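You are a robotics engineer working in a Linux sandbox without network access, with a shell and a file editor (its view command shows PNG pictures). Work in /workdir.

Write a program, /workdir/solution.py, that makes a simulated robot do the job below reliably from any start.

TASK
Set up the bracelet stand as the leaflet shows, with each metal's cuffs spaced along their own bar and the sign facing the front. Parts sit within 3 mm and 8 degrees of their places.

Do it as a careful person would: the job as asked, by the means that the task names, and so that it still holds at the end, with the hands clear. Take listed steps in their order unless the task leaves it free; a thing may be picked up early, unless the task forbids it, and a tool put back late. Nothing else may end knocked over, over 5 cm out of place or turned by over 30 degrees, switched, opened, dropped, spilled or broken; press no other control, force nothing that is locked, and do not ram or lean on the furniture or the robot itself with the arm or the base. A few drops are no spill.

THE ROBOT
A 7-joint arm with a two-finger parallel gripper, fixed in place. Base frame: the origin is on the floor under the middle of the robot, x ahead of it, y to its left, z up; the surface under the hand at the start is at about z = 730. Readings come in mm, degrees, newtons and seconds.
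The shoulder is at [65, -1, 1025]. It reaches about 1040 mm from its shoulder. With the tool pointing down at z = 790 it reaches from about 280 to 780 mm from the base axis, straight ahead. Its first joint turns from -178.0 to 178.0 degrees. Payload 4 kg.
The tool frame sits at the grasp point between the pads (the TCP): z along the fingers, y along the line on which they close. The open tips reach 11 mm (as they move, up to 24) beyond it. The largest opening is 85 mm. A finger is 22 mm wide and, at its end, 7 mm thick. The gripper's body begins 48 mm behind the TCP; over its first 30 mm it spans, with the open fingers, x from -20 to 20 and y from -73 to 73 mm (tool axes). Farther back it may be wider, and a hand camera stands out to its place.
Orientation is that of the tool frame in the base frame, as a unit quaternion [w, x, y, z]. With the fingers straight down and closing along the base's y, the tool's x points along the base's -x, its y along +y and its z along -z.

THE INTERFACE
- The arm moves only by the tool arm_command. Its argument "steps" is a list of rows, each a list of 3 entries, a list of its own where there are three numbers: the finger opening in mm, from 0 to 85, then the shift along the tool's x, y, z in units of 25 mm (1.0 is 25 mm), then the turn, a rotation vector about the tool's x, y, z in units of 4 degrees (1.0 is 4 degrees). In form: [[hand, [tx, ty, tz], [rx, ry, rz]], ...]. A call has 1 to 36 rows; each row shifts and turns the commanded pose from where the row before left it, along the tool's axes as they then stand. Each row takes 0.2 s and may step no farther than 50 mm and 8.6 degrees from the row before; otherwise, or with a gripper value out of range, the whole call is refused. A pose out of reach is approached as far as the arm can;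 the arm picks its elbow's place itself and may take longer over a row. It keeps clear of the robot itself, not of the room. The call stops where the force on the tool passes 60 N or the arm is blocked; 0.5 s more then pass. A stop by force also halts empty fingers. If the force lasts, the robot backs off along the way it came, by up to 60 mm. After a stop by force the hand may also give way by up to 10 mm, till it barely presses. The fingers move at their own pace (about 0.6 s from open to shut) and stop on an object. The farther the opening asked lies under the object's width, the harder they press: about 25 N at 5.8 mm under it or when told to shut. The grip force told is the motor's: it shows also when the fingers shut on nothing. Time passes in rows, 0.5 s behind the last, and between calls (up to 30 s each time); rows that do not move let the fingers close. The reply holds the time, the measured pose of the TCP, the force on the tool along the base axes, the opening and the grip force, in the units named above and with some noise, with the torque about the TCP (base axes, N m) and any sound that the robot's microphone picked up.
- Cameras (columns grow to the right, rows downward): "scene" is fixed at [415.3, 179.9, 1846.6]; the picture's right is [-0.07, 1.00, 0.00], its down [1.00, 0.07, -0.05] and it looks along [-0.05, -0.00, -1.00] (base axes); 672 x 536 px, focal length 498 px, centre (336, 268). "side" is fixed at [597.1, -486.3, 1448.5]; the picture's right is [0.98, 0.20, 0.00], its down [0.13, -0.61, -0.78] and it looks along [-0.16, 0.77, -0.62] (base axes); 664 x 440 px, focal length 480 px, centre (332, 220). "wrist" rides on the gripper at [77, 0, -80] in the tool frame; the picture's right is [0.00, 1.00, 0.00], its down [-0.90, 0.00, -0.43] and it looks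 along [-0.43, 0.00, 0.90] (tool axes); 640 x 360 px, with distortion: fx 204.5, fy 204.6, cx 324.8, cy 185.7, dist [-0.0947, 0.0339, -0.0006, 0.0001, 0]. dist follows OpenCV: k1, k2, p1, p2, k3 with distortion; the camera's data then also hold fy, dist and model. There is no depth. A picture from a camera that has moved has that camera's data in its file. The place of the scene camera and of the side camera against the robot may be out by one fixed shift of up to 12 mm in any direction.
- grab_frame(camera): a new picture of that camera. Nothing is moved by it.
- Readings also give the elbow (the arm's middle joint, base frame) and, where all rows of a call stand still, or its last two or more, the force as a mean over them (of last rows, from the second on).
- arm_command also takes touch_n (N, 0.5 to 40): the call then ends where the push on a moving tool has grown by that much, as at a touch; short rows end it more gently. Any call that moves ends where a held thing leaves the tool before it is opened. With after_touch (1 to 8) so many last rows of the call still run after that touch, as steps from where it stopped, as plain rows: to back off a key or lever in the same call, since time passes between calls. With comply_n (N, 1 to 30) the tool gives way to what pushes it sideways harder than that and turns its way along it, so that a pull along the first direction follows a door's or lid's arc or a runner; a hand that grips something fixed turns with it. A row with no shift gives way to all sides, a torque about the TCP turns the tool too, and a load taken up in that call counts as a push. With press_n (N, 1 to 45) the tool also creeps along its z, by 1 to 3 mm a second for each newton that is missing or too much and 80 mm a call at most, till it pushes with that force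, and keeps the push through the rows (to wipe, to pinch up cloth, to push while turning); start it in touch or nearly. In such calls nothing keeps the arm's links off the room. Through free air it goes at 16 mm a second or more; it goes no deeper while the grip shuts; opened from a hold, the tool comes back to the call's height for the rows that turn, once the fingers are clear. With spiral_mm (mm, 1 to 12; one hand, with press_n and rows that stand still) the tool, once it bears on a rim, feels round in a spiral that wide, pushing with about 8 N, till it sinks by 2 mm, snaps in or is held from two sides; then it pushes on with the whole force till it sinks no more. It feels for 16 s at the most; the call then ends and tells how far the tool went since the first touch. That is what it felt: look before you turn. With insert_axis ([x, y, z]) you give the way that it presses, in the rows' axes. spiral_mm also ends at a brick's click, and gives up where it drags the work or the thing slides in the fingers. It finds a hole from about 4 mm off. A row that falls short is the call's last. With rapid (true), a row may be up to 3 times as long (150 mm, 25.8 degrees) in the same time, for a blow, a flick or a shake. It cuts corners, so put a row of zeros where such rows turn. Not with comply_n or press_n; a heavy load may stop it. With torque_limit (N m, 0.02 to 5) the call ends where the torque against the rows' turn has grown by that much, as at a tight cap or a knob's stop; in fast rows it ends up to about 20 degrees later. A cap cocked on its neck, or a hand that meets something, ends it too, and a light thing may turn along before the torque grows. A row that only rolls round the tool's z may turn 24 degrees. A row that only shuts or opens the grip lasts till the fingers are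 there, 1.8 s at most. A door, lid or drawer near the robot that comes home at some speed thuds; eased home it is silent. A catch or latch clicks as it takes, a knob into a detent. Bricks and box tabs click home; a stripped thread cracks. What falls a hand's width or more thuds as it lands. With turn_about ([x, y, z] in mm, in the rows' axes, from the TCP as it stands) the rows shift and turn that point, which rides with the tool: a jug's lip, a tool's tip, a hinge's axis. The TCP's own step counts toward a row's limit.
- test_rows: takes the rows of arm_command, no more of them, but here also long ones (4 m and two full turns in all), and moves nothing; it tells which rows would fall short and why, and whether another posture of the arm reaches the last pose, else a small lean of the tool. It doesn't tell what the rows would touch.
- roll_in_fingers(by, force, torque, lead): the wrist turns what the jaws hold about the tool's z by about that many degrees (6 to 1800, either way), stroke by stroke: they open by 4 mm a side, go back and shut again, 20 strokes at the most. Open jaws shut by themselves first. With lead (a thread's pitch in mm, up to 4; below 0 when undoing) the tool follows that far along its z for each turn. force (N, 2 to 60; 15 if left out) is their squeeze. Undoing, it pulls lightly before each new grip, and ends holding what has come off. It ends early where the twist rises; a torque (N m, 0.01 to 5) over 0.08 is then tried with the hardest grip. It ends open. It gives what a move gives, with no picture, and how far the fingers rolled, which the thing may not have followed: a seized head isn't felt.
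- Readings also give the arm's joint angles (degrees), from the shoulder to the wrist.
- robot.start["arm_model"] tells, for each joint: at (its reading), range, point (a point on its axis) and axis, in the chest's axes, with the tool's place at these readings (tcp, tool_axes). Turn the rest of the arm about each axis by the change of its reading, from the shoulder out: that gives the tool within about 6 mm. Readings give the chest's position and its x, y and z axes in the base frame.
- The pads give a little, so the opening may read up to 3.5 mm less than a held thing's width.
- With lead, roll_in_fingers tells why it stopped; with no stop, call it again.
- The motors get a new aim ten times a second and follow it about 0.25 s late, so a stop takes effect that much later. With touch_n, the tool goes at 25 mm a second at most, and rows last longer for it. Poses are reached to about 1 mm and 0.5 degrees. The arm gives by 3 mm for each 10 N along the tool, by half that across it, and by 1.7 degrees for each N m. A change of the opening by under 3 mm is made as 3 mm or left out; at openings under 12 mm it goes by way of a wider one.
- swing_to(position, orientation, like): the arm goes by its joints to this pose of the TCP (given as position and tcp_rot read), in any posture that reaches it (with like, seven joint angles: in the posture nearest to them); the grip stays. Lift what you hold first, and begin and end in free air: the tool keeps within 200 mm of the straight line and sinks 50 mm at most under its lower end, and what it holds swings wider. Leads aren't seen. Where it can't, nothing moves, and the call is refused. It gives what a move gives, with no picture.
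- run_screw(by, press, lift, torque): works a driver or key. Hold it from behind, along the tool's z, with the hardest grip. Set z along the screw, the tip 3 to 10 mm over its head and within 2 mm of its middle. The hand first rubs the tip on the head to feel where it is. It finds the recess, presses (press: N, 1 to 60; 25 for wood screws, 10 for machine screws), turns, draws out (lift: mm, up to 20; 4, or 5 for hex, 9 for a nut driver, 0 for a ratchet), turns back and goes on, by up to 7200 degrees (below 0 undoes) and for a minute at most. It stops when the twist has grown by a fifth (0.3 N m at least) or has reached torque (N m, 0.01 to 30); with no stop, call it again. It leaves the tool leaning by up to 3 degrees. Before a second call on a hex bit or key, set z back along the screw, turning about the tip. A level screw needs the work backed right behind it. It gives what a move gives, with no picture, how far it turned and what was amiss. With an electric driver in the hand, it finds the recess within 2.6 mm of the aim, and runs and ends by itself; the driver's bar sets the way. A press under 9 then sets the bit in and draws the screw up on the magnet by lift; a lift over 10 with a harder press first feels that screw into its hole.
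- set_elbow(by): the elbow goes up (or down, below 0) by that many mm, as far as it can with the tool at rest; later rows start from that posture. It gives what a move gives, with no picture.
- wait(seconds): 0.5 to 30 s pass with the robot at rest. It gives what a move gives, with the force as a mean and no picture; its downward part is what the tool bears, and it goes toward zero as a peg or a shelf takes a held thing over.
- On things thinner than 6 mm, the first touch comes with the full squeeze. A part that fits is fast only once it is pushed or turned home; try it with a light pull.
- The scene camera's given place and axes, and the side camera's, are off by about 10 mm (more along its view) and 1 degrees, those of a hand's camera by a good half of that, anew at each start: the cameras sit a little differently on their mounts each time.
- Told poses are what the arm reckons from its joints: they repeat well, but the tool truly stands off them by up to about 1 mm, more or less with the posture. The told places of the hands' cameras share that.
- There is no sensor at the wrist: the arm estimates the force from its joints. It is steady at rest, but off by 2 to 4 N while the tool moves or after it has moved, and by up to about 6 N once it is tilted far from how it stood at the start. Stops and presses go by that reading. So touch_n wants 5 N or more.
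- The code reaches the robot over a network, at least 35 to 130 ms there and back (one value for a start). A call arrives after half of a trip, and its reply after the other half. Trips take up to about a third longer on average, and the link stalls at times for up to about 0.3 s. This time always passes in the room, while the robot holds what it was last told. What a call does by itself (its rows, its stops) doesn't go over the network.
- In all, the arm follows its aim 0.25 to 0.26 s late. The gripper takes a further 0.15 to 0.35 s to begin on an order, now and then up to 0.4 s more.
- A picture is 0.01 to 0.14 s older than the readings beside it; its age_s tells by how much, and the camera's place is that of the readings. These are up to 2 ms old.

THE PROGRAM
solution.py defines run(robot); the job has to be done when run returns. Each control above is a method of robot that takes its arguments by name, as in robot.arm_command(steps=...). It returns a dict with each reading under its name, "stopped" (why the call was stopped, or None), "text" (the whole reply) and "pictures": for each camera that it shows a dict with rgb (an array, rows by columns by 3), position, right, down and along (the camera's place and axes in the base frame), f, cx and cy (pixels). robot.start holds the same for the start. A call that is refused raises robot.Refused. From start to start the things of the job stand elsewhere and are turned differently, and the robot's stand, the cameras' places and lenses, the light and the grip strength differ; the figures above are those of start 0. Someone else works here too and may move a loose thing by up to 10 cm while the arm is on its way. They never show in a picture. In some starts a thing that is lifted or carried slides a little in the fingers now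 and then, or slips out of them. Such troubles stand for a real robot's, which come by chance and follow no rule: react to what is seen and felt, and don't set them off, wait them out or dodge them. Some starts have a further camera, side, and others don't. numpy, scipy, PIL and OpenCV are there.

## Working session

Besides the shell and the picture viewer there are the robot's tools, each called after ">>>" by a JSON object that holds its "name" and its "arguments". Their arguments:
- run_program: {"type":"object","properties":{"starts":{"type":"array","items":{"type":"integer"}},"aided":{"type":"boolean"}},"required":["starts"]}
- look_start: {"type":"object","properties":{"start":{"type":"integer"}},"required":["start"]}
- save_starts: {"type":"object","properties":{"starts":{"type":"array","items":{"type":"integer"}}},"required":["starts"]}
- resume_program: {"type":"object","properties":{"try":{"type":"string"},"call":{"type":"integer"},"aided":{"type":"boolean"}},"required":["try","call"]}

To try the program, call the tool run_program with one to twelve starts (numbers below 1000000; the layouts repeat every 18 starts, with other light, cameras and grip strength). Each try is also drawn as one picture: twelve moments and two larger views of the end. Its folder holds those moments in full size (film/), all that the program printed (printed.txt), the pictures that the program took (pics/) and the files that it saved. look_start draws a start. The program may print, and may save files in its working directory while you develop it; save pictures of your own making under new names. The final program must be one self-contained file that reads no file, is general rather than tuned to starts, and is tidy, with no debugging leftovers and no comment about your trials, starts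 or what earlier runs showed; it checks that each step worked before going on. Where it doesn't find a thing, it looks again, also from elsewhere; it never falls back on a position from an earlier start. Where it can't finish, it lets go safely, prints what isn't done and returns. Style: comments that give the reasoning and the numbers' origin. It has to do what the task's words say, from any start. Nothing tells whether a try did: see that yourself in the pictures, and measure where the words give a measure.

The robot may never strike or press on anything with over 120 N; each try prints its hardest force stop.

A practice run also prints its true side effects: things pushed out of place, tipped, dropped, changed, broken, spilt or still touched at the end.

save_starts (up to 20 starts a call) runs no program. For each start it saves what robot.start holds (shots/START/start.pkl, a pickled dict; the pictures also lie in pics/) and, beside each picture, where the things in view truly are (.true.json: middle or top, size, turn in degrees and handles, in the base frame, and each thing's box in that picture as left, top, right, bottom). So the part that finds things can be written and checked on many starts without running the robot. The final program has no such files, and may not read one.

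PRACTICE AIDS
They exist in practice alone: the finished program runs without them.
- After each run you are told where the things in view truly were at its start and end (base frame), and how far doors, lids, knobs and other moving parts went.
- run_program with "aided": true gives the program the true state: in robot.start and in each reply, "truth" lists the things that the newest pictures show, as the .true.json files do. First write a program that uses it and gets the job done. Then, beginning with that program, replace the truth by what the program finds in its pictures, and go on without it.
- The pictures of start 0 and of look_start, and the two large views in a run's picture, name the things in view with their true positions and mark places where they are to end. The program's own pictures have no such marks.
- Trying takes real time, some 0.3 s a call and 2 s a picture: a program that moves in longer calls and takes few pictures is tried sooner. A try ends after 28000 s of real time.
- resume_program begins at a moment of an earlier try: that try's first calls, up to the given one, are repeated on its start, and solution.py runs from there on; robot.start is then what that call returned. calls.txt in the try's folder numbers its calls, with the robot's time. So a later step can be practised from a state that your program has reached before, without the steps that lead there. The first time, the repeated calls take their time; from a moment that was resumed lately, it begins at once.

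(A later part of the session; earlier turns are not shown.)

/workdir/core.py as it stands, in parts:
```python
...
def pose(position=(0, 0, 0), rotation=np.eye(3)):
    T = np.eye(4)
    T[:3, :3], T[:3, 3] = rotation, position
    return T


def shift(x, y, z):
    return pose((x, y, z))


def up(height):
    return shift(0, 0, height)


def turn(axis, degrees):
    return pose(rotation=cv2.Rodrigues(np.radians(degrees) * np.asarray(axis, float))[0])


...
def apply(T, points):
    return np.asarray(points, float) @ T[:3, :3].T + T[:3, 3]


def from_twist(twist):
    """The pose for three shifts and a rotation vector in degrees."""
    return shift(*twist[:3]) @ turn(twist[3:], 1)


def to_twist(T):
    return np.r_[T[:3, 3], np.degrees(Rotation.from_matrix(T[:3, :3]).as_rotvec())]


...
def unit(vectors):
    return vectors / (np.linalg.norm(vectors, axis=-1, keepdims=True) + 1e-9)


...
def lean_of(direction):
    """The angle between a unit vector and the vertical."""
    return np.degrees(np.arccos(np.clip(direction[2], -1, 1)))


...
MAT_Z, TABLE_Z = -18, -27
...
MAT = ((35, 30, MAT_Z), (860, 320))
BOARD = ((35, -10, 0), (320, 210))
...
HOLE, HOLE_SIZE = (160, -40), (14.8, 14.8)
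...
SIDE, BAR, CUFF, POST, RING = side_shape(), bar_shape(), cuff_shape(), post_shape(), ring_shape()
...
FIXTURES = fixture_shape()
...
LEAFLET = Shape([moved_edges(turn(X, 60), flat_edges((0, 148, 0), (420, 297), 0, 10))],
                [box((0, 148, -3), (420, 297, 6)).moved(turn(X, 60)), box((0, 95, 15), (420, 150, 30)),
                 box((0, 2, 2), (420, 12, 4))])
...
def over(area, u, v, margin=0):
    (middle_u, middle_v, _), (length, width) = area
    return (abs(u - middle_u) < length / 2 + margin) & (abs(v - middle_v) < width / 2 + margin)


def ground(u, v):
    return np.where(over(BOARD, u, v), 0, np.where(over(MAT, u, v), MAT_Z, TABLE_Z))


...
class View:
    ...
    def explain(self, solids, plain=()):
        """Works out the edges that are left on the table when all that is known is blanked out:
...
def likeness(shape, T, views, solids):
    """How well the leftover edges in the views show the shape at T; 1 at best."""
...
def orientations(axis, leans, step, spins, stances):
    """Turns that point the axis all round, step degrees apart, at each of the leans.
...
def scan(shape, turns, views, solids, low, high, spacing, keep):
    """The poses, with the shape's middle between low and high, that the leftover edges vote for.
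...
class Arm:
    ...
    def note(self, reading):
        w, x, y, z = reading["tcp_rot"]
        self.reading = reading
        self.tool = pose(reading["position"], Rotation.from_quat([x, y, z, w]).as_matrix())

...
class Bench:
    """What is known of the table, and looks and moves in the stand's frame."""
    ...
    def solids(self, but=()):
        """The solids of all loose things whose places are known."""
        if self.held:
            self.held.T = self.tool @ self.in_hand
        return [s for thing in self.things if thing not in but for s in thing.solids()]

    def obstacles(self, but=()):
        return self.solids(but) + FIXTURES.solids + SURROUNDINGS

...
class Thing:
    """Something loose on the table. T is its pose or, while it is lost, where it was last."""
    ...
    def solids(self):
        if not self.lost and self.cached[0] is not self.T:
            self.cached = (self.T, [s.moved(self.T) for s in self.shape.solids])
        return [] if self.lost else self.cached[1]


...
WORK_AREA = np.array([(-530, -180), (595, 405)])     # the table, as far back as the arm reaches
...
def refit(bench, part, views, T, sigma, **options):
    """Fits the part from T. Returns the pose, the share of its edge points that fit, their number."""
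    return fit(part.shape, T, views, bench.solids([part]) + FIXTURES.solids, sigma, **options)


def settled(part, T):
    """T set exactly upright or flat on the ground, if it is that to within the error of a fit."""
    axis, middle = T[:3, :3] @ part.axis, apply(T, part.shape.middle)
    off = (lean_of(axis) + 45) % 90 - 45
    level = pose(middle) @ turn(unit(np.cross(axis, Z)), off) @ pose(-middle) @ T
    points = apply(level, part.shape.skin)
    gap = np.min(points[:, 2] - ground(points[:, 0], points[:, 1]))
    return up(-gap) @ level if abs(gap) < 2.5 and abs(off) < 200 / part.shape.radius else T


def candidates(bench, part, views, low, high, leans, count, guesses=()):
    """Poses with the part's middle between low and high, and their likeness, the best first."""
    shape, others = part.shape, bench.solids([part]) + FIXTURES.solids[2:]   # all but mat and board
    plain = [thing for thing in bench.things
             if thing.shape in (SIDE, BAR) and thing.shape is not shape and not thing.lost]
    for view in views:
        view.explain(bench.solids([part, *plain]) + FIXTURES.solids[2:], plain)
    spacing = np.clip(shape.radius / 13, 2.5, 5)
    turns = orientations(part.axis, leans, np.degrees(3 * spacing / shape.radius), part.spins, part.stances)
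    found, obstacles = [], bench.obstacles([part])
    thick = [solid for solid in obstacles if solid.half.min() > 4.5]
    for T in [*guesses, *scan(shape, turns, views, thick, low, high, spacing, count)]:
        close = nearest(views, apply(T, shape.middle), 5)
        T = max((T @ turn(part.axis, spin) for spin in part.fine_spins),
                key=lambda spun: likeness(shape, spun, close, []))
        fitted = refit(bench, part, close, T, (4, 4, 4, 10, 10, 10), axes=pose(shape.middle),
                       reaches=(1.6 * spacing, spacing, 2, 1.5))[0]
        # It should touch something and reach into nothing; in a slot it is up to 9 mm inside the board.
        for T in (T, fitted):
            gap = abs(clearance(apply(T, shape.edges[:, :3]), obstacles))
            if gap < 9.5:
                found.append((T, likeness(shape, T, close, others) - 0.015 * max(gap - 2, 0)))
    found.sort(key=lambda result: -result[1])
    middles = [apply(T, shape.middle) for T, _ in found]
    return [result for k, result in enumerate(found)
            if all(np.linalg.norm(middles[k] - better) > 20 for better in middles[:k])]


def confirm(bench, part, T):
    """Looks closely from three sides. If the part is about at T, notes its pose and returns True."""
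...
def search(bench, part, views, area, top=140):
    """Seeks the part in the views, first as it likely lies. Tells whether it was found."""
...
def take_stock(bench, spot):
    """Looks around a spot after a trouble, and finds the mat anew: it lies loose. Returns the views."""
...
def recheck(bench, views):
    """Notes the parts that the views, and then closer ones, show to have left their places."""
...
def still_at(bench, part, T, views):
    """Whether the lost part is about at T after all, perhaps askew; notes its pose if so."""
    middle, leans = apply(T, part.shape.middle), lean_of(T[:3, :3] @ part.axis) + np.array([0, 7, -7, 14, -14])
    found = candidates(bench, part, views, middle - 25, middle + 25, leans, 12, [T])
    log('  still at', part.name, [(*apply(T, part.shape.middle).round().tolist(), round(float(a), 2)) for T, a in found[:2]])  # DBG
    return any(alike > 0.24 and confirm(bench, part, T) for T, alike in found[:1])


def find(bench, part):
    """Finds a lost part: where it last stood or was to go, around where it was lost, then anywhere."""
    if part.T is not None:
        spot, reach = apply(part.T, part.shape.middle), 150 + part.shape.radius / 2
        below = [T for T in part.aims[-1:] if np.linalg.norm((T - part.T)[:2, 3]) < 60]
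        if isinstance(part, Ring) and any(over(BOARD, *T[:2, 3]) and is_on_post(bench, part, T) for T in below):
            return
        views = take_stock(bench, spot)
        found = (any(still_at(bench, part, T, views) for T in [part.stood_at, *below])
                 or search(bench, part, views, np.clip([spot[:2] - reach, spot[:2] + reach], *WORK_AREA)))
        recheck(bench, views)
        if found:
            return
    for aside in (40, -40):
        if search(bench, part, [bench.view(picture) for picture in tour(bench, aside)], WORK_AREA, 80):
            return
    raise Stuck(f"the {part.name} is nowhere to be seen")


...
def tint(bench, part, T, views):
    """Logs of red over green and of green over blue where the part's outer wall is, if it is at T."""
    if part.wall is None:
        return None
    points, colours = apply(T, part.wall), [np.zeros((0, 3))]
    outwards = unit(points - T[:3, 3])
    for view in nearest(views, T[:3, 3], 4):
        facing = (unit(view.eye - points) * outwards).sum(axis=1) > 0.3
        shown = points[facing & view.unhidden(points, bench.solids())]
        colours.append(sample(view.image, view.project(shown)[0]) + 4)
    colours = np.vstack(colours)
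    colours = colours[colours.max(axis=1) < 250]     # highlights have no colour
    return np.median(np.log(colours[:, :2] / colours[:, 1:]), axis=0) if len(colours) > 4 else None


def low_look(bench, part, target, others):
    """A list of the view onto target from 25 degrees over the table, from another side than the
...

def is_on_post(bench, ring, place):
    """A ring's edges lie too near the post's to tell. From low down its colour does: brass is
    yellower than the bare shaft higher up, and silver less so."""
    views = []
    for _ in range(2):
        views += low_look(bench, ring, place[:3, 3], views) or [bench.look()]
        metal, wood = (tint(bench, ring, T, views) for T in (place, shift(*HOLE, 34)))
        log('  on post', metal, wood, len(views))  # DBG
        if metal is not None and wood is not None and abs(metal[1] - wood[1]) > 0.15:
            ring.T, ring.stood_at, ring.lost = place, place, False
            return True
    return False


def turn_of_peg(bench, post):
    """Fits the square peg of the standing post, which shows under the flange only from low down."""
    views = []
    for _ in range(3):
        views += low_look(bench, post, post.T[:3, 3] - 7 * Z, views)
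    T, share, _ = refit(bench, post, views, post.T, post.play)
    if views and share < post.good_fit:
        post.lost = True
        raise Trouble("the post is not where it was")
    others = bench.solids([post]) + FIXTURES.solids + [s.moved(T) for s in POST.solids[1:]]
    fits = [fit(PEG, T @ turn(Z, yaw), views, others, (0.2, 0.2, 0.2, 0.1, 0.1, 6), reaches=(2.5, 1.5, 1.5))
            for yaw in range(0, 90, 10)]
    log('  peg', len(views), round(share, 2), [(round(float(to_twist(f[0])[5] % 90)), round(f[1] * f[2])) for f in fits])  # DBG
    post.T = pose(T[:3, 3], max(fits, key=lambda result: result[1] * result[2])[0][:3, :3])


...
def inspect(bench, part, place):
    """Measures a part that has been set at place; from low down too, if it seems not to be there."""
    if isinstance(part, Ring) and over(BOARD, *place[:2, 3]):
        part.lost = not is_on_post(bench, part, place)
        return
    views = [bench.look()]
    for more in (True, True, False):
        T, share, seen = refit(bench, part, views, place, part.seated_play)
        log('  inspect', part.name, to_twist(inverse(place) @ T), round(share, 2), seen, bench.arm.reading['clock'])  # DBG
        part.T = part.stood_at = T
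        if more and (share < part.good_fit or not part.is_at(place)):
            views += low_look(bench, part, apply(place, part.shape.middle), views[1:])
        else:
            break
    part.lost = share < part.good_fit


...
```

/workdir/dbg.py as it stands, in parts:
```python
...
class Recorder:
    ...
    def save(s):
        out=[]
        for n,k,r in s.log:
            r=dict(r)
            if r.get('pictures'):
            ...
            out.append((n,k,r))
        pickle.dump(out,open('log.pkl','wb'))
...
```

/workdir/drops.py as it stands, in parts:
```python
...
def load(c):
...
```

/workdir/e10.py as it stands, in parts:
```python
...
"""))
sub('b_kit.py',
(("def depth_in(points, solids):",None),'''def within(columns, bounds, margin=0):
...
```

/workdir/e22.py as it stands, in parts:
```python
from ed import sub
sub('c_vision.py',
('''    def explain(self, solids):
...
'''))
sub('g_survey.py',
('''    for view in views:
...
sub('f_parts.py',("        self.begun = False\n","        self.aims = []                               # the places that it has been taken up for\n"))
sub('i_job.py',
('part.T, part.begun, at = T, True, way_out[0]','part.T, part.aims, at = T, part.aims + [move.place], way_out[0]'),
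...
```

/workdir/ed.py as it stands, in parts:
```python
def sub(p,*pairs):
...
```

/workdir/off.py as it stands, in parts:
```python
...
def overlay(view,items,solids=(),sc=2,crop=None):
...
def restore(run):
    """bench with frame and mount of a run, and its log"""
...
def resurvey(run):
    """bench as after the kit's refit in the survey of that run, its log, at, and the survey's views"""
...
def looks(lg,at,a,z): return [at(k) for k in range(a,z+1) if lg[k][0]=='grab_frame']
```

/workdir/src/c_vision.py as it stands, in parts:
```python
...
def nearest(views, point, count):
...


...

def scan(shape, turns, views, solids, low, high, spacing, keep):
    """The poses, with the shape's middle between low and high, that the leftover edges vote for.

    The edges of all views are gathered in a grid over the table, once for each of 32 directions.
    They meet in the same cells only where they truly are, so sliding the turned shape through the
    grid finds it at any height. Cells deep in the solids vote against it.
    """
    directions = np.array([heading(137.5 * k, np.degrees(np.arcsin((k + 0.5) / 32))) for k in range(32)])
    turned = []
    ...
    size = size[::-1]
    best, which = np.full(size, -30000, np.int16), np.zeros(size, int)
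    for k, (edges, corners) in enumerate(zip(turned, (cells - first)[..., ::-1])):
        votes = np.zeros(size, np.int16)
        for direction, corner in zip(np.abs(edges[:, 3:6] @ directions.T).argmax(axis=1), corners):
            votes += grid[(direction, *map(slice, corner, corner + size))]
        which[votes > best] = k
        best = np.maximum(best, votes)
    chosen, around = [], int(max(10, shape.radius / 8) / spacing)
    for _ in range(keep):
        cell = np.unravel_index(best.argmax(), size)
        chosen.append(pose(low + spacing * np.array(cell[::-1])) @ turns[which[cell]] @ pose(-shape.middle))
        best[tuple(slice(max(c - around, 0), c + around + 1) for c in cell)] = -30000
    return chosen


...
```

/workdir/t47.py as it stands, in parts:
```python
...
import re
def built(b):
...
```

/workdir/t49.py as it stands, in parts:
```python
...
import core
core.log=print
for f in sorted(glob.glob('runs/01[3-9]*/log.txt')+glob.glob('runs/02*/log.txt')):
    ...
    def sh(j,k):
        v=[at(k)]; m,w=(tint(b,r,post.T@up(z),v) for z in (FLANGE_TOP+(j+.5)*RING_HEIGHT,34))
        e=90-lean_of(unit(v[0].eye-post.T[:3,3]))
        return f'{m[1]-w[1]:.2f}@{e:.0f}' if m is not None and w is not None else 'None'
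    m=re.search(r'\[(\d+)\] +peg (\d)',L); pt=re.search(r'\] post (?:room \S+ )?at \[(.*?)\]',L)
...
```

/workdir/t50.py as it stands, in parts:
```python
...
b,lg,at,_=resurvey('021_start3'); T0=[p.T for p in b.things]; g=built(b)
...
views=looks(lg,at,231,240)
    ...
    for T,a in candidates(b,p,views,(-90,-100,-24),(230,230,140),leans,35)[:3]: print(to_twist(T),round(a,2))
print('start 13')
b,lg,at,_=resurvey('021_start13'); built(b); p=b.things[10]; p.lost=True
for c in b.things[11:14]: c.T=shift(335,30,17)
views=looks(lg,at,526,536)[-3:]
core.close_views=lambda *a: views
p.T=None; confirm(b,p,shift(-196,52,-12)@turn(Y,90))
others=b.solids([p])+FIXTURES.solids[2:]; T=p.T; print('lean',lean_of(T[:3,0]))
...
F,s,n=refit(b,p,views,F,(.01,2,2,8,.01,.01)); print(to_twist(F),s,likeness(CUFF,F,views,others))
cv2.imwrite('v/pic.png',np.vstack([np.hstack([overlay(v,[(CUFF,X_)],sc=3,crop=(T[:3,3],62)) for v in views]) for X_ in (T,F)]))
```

View /workdir/v/pic.png

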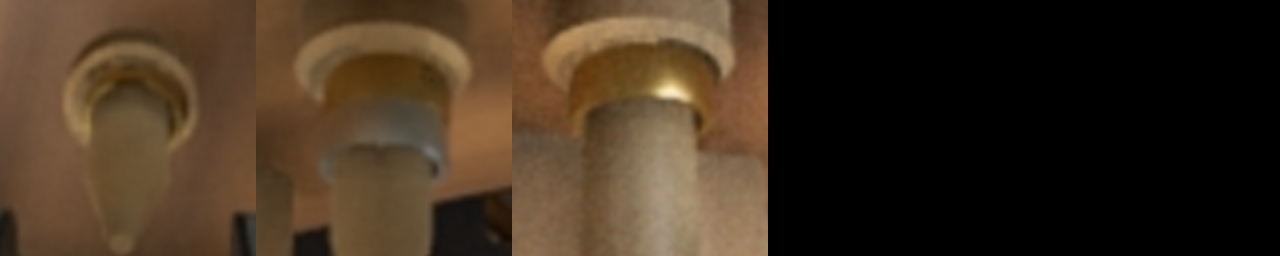

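```bash
cd /workdir && sed -i 's/\* outwards).sum(axis=1) > 0.3/* outwards).sum(axis=1) > FC/' core.py && sed -i 's/^core.log=print/core.log=print; core.FC=float(sys.argv[1]) if sys.argv[1:] else 0.3/' t49.py t50.py && sed -i "s/return f'{m\[1\]-w\[1\]:.2f}@{e:.0f}' if m is not None and w is not None else 'None'/return f'{m[0]-w[0]:.2f},{m[1]-w[1]:.2f}@{e:.0f}' if m is not None and w is not None else ''/" t49.py && OMP_NUM_THREADS=1 python3 t49.py 0.7; python3 - <<'E'
s=open('/workdir/t50.py').read()
s=s.replace("p.T=None; confirm(b,p,shift(-196,52,-12)@turn(Y,90))","p.T=from_twist(np.array([-200.53,52.96,-14.62,117.42,-15.76,117.28])); [v.explain(b.solids([p])+FIXTURES.solids[2:]) for v in views]; print('free',likeness(CUFF,p.T,views,[]))")
s=s.replace("for c in b.things[11:14]: c.T=shift(335,30,17)","for c in b.things[11:14]: c.T=shift(335,30,17)\nprint([k for k in range(520,540) if lg[k][0]=='grab_frame'])")
s=s.replace("print('start 13')","im3=np.hstack([overlay(v,[(CUFF,candidates(b,p,views,(40,30,80),(110,100,130),p.leans[0],5)[0][0])],sc=3,crop=((80,62,106),62)) for v in views[1:4]])")
s=s.replace("for X_ in (T,F)]))","for X_ in (T,F)]+[im3]))")
open('/workdir/t50.py','w').write(s)
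E
OMP_NUM_THREADS=1 python3 t50.py | tail -4
```

```text
015_start32 bare 0.06,0.11@22 0.07,0.16@23 bare  | yes1  no2  | yes2 
016_start35 bare 0.07,0.13@23 0.06,0.14@23 bare 0.06,0.11@34 | yes1    no2    | yes2 -0.03,-0.13@34 -0.03,-0.13@34 -0.03,-0.13@34
019_start0 bare  | yes1  no2  | yes2 
019_start11 bare 0.08,0.10@22 0.05,0.09@23 bare  | yes1  0.21,0.57@30 no2  0.05,0.06@30 | yes2 
021_start11 bare 0.12,0.16@22 0.04,0.09@22 bare  | yes1 no2 | yes2
021_start8 bare 0.05,0.11@23 -0.05,-0.05@23 bare  | yes1  no2  | yes2 
[522, 525, 527, 531, 536]
free 0.45446334663506044
lean 1.7727251413924243
[-200.66   52.69  -11.5   117.41  -18.87  117.41] 0.7064220183486238 0.551867889241144
```

View /workdir/v/pic.png

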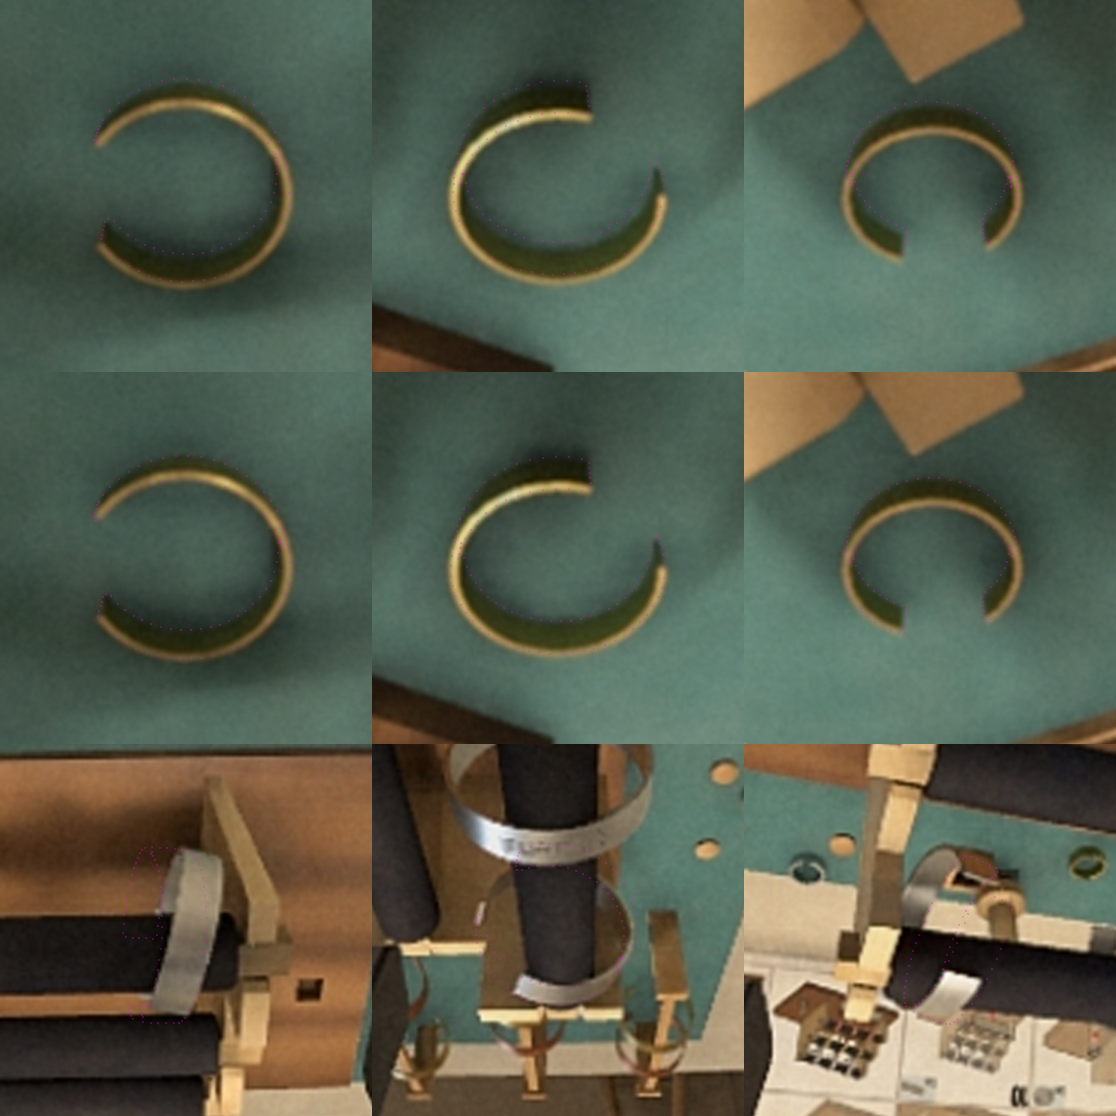

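```bash
cd /workdir && cat > t51.py <<'E'
from t47 import *
import core
core.log=print; core.FC=0.3
b,lg,at,_=resurvey('021_start3'); T0=[p.T for p in b.things]; g=built(b)
cf=b.things[5:14]
for c,T in zip(cf,T0[5:14]): c.T=T
cf[1].T=g[5]; cf[5].T=g[6]; p=cf[6]; p.lost=True
views=looks(lg,at,231,240); others=b.solids([p])+FIXTURES.solids[2:]
for p_ in b.things[:5]: p_.T=refit(b,p_,views,p_.T,(1,1,1,1,1,1))[0]
candidates(b,p,views,(70,50,100),(80,60,110),(90,),1)
res=[]
for roll in range(0,360,20):
    T,s,n=refit(b,p,views,shift(79,62,105.5)@turn(Z,-15)@turn(X,roll),(2,2,1,8,5,5),reaches=(3,2,1.5))
    res.append((likeness(CUFF,T,views,others),s,n,T))
for a,s,n,T in sorted(res,key=lambda r:-r[0])[:3]: print(round(a,2),round(s,2),n,to_twist(T))
T=max(res,key=lambda r:r[0])[3]
print([round(likeness(CUFF,T,[v],others),2) for v in views])
for T_ in scan(CUFF,orientations(X,(0,90,76),14,(0,),(0,)),views,[s for s in b.obstacles([p]) if s.half.min()>4.5],np.array((40,30,80)),np.array((110,100,130)),2.5,4): print(to_twist(T_), T_[:3,0], T_[:3,2])
def fld(v):
    f=v.field; im=np.dstack([np.hypot(f[...,0],f[...,1])*255]*3); im[f[...,2]==0]=(90,0,0)
    class V: picture=dict(rgb=im[...,::-1].astype(np.uint8)); project=v.project; outline=v.outline; unhidden=v.unhidden
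    return overlay(V,[(CUFF,T)],others,sc=3,crop=(T[:3,3],55))
cv2.imwrite('v/pic.png',np.vstack([np.hstack([overlay(v,[(CUFF,T)],others,sc=3,crop=(T[:3,3],55)) for v in views]),np.hstack([fld(v) for v in views])]))
E
OMP_NUM_THREADS=1 python3 t51.py
```

```text
0.39 0.76 276 [  77.44   60.41  106.97 -121.44   14.81  -12.82]
0.33 0.62 280 [  77.62   60.39  106.63 -140.81   17.29  -10.44]
0.33 0.66 279 [ 77.54  60.4  106.9  -95.41  10.32 -14.62]
[np.float64(0.11), np.float64(0.23), np.float64(0.22), np.float64(0.15)]
[ 75.    62.5  105.29  -0.     0.   152.31] [-0.89  0.46  0.  ] [-0.  0.  1.]
[ 87.5   57.5  107.79  -0.     0.   152.31] [-0.89  0.46  0.  ] [-0.  0.  1.]
[ 62.5   60.   107.79   0.     0.   180.  ] [-1.  0.  0.] [0. 0. 1.]
[ 92.5   70.   115.29  -0.     0.   152.31] [-0.89  0.46  0.  ] [-0.  0.  1.]
```

View /workdir/v/pic.png

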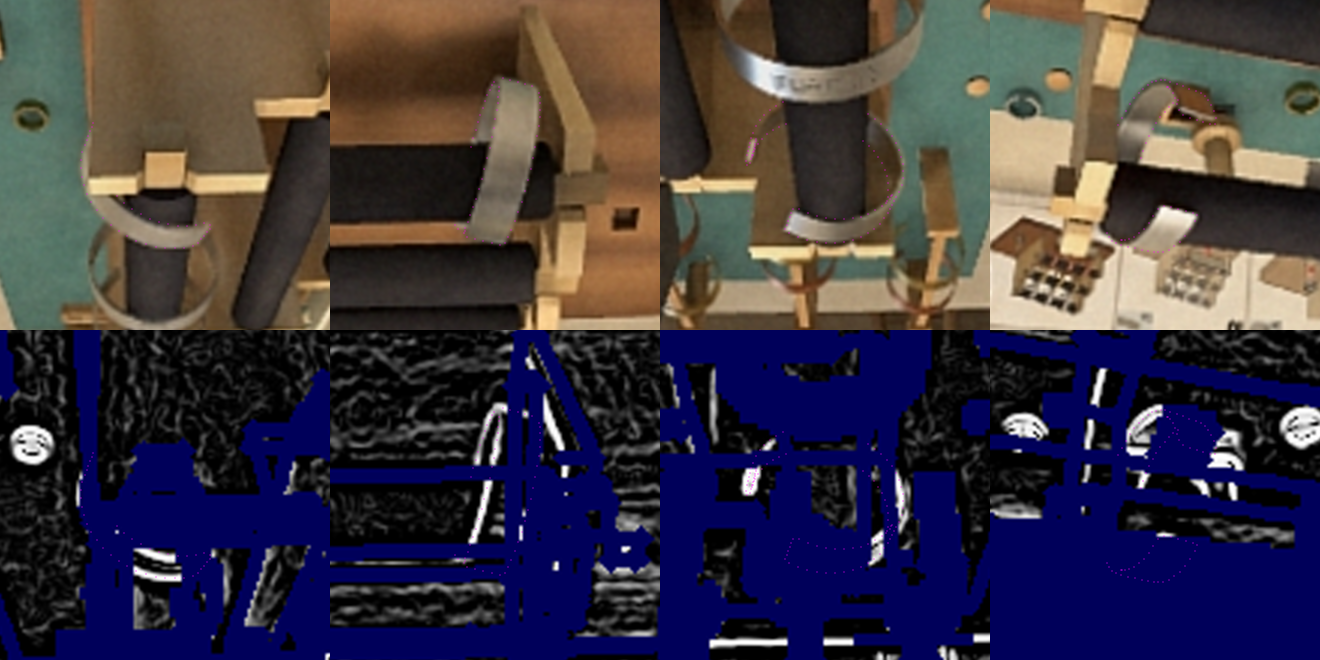

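```bash
cd /workdir && cat > e23.py <<'E'
from ed import sub
sub('b_kit.py',('''def ground(u, v):
    return np.where(over(BOARD, u, v), 0, np.where(over(MAT, u, v), MAT_Z, TABLE_Z))''',
'''def ground(u, v, margin=0):
    return np.where(over(BOARD, u, v, margin), 0, np.where(over(MAT, u, v, margin), MAT_Z, TABLE_Z))'''))
sub('c_vision.py',('def scan(shape, turns, views, solids, low, high, spacing, keep):','def scan(shape, turns, views, solids, low, high, spacing, keep, fineness=1):'),
('int(max(10, shape.radius / 8) / spacing)','int(max(10, shape.radius / 8) / spacing / fineness)'))
sub('g_survey.py',
(('def settled(part, T):','def candidates'),'''def settled(part, T):
    """T set exactly upright or flat on the ground, if it is that to within the error of a fit;
    else only lifted out of the ground, which shadows make a fit sink into."""
    def gap_under(T):
        points = apply(T, part.shape.skin)
        return np.min(points[:, 2] - ground(points[:, 0], points[:, 1], -2))

    axis, middle = T[:3, :3] @ part.axis, apply(T, part.shape.middle)
    off = (lean_of(axis) + 45) % 90 - 45
    level = pose(middle) @ turn(unit(np.cross(axis, Z)), off) @ pose(-middle) @ T
    if -5 < gap_under(level) < 2.5 and abs(off) < 200 / part.shape.radius:
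        return up(-gap_under(level)) @ level
    return up(-gap_under(T)) @ T if -5 < gap_under(T) < 0 else T


'''),
('''    spacing = np.clip(shape.radius / 13, 2.5, 5)
    turns = orientations(part.axis, leans, np.degrees(3 * spacing / shape.radius), part.spins, part.stances)
''','''    spacing = np.clip(shape.radius / 13, 2.5, 5)
    fineness = 2 if guesses and shape.radius < 50 else 1     # a small part in a small space: that is cheap
    step = np.degrees(3 * spacing / shape.radius) / fineness
    turns = orientations(part.axis, leans, step, part.spins, part.stances)
'''),
(('    for T in [*guesses, *scan(','        # It should touch'),'''    for T in [*guesses, *scan(shape, turns, views, thick, low, high, spacing, count * fineness, fineness)]:
        close, tried = nearest(views, apply(T, shape.middle), 5), [T]
        for reaches in ((1.6 * spacing, spacing, 2, 1.5), (2.5, 1.5))[:1 + (len(part.fine_spins) > 1)]:
            tried[-1] = max((tried[-1] @ turn(part.axis, spin) for spin in part.fine_spins),
                            key=lambda spun: likeness(shape, spun, close, []))
            tried.append(refit(bench, part, close, tried[-1], (4, 4, 4, 10, 10, 10), axes=pose(shape.middle),
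                               reaches=reaches)[0])
'''),
('for T in (T, fitted):','for T in tried:'),
(('def find(bench, part):','    for aside in (40, -40):'),'''def find(bench, part):
    """Finds a lost part: where it last stood or was to go, around where it was lost, then anywhere."""
    if part.T is not None:
        spot, reach = apply(part.T, part.shape.middle), 150 + part.shape.radius / 2
        below = [T for T in part.aims[-1:] if np.linalg.norm((T - part.T)[:2, 3]) < 60]
        views = take_stock(bench, spot)
        found = (any(still_at(bench, part, T, views) for T in [part.stood_at, *below])
                 or search(bench, part, views, np.clip([spot[:2] - reach, spot[:2] + reach], *WORK_AREA))
                 or any(is_on_post(bench, part, T) for T in below))
        recheck(bench, views)
        if found:
            return
'''),
(('def is_on_post','def turn_of_peg'),'''def is_on_post(bench, part, place):
    """Whether the part is a ring that has dropped onto the post; notes that place if so.

    Its edges lie too near the post's to tell, but from low down its colour does. The bare shaft is
    yellower by 0.1 at its foot than higher up, a brass ring by 0.5, a silver one by -0.1.
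    """
    views = []
    for _ in range(2 if isinstance(part, Ring) and over(BOARD, *place[:2, 3]) else 0):
        views += low_look(bench, part, place[:3, 3], views)
        metal, wood = (tint(bench, part, T, views) for T in (place, shift(*HOLE, 34)))
        log('  on post', metal, wood, len(views))  # DBG
        if metal is not None and wood is not None and abs(metal[1] - wood[1] - 0.1) > 0.15:
            part.T, part.lost = place, False
            break
    return not part.lost


'''))
sub('i_job.py',('''    if isinstance(part, Ring) and over(BOARD, *place[:2, 3]):
        part.lost = not is_on_post(bench, part, place)
        return
''',''))
E
python3 e23.py && cat > x_run.py <<'E'
LOG=[]; SNAPS={}
def log(*a):
    LOG.append(f'[{len(REC.log)-1}] '+' '.join(str(x) for x in a))
    open('log.txt','w').write('\n'.join(LOG)+'\n')
    b=BENCH[0]
    SNAPS.setdefault(len(REC.log)-1,dict(frame=b.frame,surveyed=b.surveyed_frame,mount=b.mount_error,things=[(type(t).__name__,t.name,t.T,t.lost) for t in b.things]))
    pickle.dump(SNAPS,open('snaps.pkl','wb'))
BENCH=[]; _init=Bench.__init__
def _i(s,r): _init(s,r); BENCH[:]=[s]
Bench.__init__=_i
_run=run
def run(robot):
    global REC
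    REC=Recorder(robot)
    try: _run(REC)
    except Exception: traceback.print_exc(file=__import__('sys').stdout)
    REC.save()
E
cat >> off.py <<'E'
def snap(run,k,cache={}):
    """bench as it was at the last log line up to call k; its log; at"""
    if run not in cache: cache.clear(); cache[run]=restore(run),pickle.load(open(f'/workdir/runs/{run}/snaps.pkl','rb'))
    (b,lg,at),S=cache[run]; s=S[max(j for j in S if j<=k)]
    b.frame,b.surveyed_frame,b.mount_error=s['frame'],s['surveyed'],s['mount']; b.things=[]
    for c,n,T,lost in s['things']:
        t=Thing(n,LEAFLET,T) if c=='Thing' else globals()[c](n,T); t.lost=lost; b.things.append(t)
    for n,a,r in lg[:k+1][::-1]:
        if 'gripper_width' in r: b.arm.note(r); break
    return b,lg,at
E
python3 build.py dbg.py x_drop.py x_run.py && cat > t52.py <<'E'
from t47 import *
import core
core.log=print
b,lg,at,_=resurvey('021_start3'); T0=[p.T for p in b.things]; g=built(b)
cf=b.things[5:14]
for c,T in zip(cf,T0[5:14]): c.T=T
cf[1].T=g[5]; cf[5].T=g[6]; p=cf[6]; p.lost=True
views=looks(lg,at,231,240); t=time.time()
for T,a in candidates(b,p,views,(-90,-100,-24),(230,230,140),p.leans[0],35)[:2]: print(to_twist(T),round(a,2),time.time()-t)
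core.close_views=lambda *a: views
print(confirm(b,p,shift(71,62,106)),time.time()-t)
E
OMP_NUM_THREADS=1 python3 t52.py; python3 lg.py 021_start8 'DROP|TROUBLE|confirm|seat [1-9]|recheck|plan sign|plan post|nudge' | cut -c1-130
```

```text
[  71.24   61.82  106.63  -23.59 -151.31  -86.5 ] 0.21 11.8768630027771
[ 14.18 178.32  13.88  23.86 -24.97 -24.88] 0.14 11.877408266067505
  confirm c [ 77.45  60.31 107.09  17.77 147.81  81.09] 0.76 0.4 4 0.8
True 18.908908367156982
== 021_start8
[29] confirm post [251.02 -23.09 -5. -0. 0. 58.81] 0.86 0.46 3 0
[40] confirm ring [-30.15 128.14 -13.8 0. -0. -1.72] 0.72 0.51 3 -0
[50] confirm ring [261.69 331.65 -22.8 -0. -0. 2.41] 0.62 0.36 3 -0
[91] DROP bar z 168 [-167.65 61.15 162.95]
[94] TROUBLE the bar slipped out of the fingers [-166.9 110.54 181.04] 187.2
[113] confirm bar [-165.7 69.98 -6.14 83.67 -83.92 -58.71] 0.91 0.51 3 -0.1
[113] recheck aluminium cuff [334.5 -70.05 17.13] 0.39 140
[146] TROUBLE the bar is not where it was [-222.57 84.74 66.35] 287.3
[166] confirm bar [-156.26 86.12 -6.07 116.37 58.19 28.8 ] 0.96 0.56 3 -0.1
[166] recheck bar [-276.73 60.22 -6.24] 0.12 490
[174] recheck bar [-276.73 60.22 -6.24] 0.12 483
[194] confirm bar [-294.18 60.31 -6.03 57.3 -58.06 -76.61] 0.86 0.49 3 -0
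[226] DROP bar z 179 [-293.59 59.78 175.33]
[229] TROUBLE the bar slipped out of the fingers [-295.11 -19.67 193.75] 468.5
[250] confirm bar [-298.44 48.92 -6.19 67.68 -69.66 -71.03] 0.82 0.46 3 -0.2
[313] DROP aluminium cuff z 64 [287.35 130.5 83.81]
[316] TROUBLE the aluminium cuff slipped out of the fingers [287.23 104.31 99.01] 632.4
[338] confirm aluminium cuff [287.45 128.85 17.53 -11.78 0.56 -0.6 ] 0.63 0.35 3 0.3
[365] DROP brass cuff z 93 [382.87 -70.29 111.97]
[368] TROUBLE the brass cuff slipped out of the fingers [382.8 -96.44 128.38] 733.1
[388] confirm brass cuff [384.01 -69.18 17.45 -13.35 0.45 -1.45] 0.82 0.44 3 0.2
[415] DROP brass cuff z 49 [286.81 30.08 67.43]
[418] TROUBLE the brass cuff slipped out of the fingers [286.94 3.49 84.15] 832.5
[437] confirm brass cuff [287.82 28.63 17.34 -13.66 0.07 3.16] 0.8 0.41 3 0
[483] DROP copper cuff z 106 [286.2 -69.34 123.72]
[486] TROUBLE the copper cuff slipped out of the fingers [286.2 -95.57 140. ] 955.9
[505] confirm copper cuff [285.91 -69.81 17.36 2.12 18.34 166.99] 0.82 0.44 3 0
[532] DROP copper cuff z 60 [334.6 30.17 79.35]
[535] TROUBLE the copper cuff slipped out of the fingers [334.64 4.47 95.93] 1052.3
[553] confirm copper cuff [336.1 29.83 17.24 -13.55 0.35 -1.38] 0.9 0.5 3 0.2
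[598] plan post 4.7 16.6 1 [160. -40. 0. 0. 0. 0.]
[646] DROP silver ring z 120 [264.84 310.01 70.87]
[649] TROUBLE the silver ring slipped out of the fingers [264.22 303.57 97.76] 1267.1
[670] confirm silver ring [279.07 297.72 -22.8 0. -0. -0.31] 0.7 0.41 3 -0
[694] plan sign 4.5 6 1 [ 0. -103.7 -12. 0. 0. 0. ]
[703] DROP sign z 37 [-237.1 -102.86 19.22]
[706] TROUBLE the sign slipped out of the fingers [-208.86 -102.72 78.84] 1397.6
[723] confirm sign [-237.56 -101.4 24.25 -0.3 -179.79 -0. ] 0.95 0.72 3 -4.4
[728] plan sign 4.5 6 1 [ 0. -103.7 -12. 0. 0. 0. ]
```

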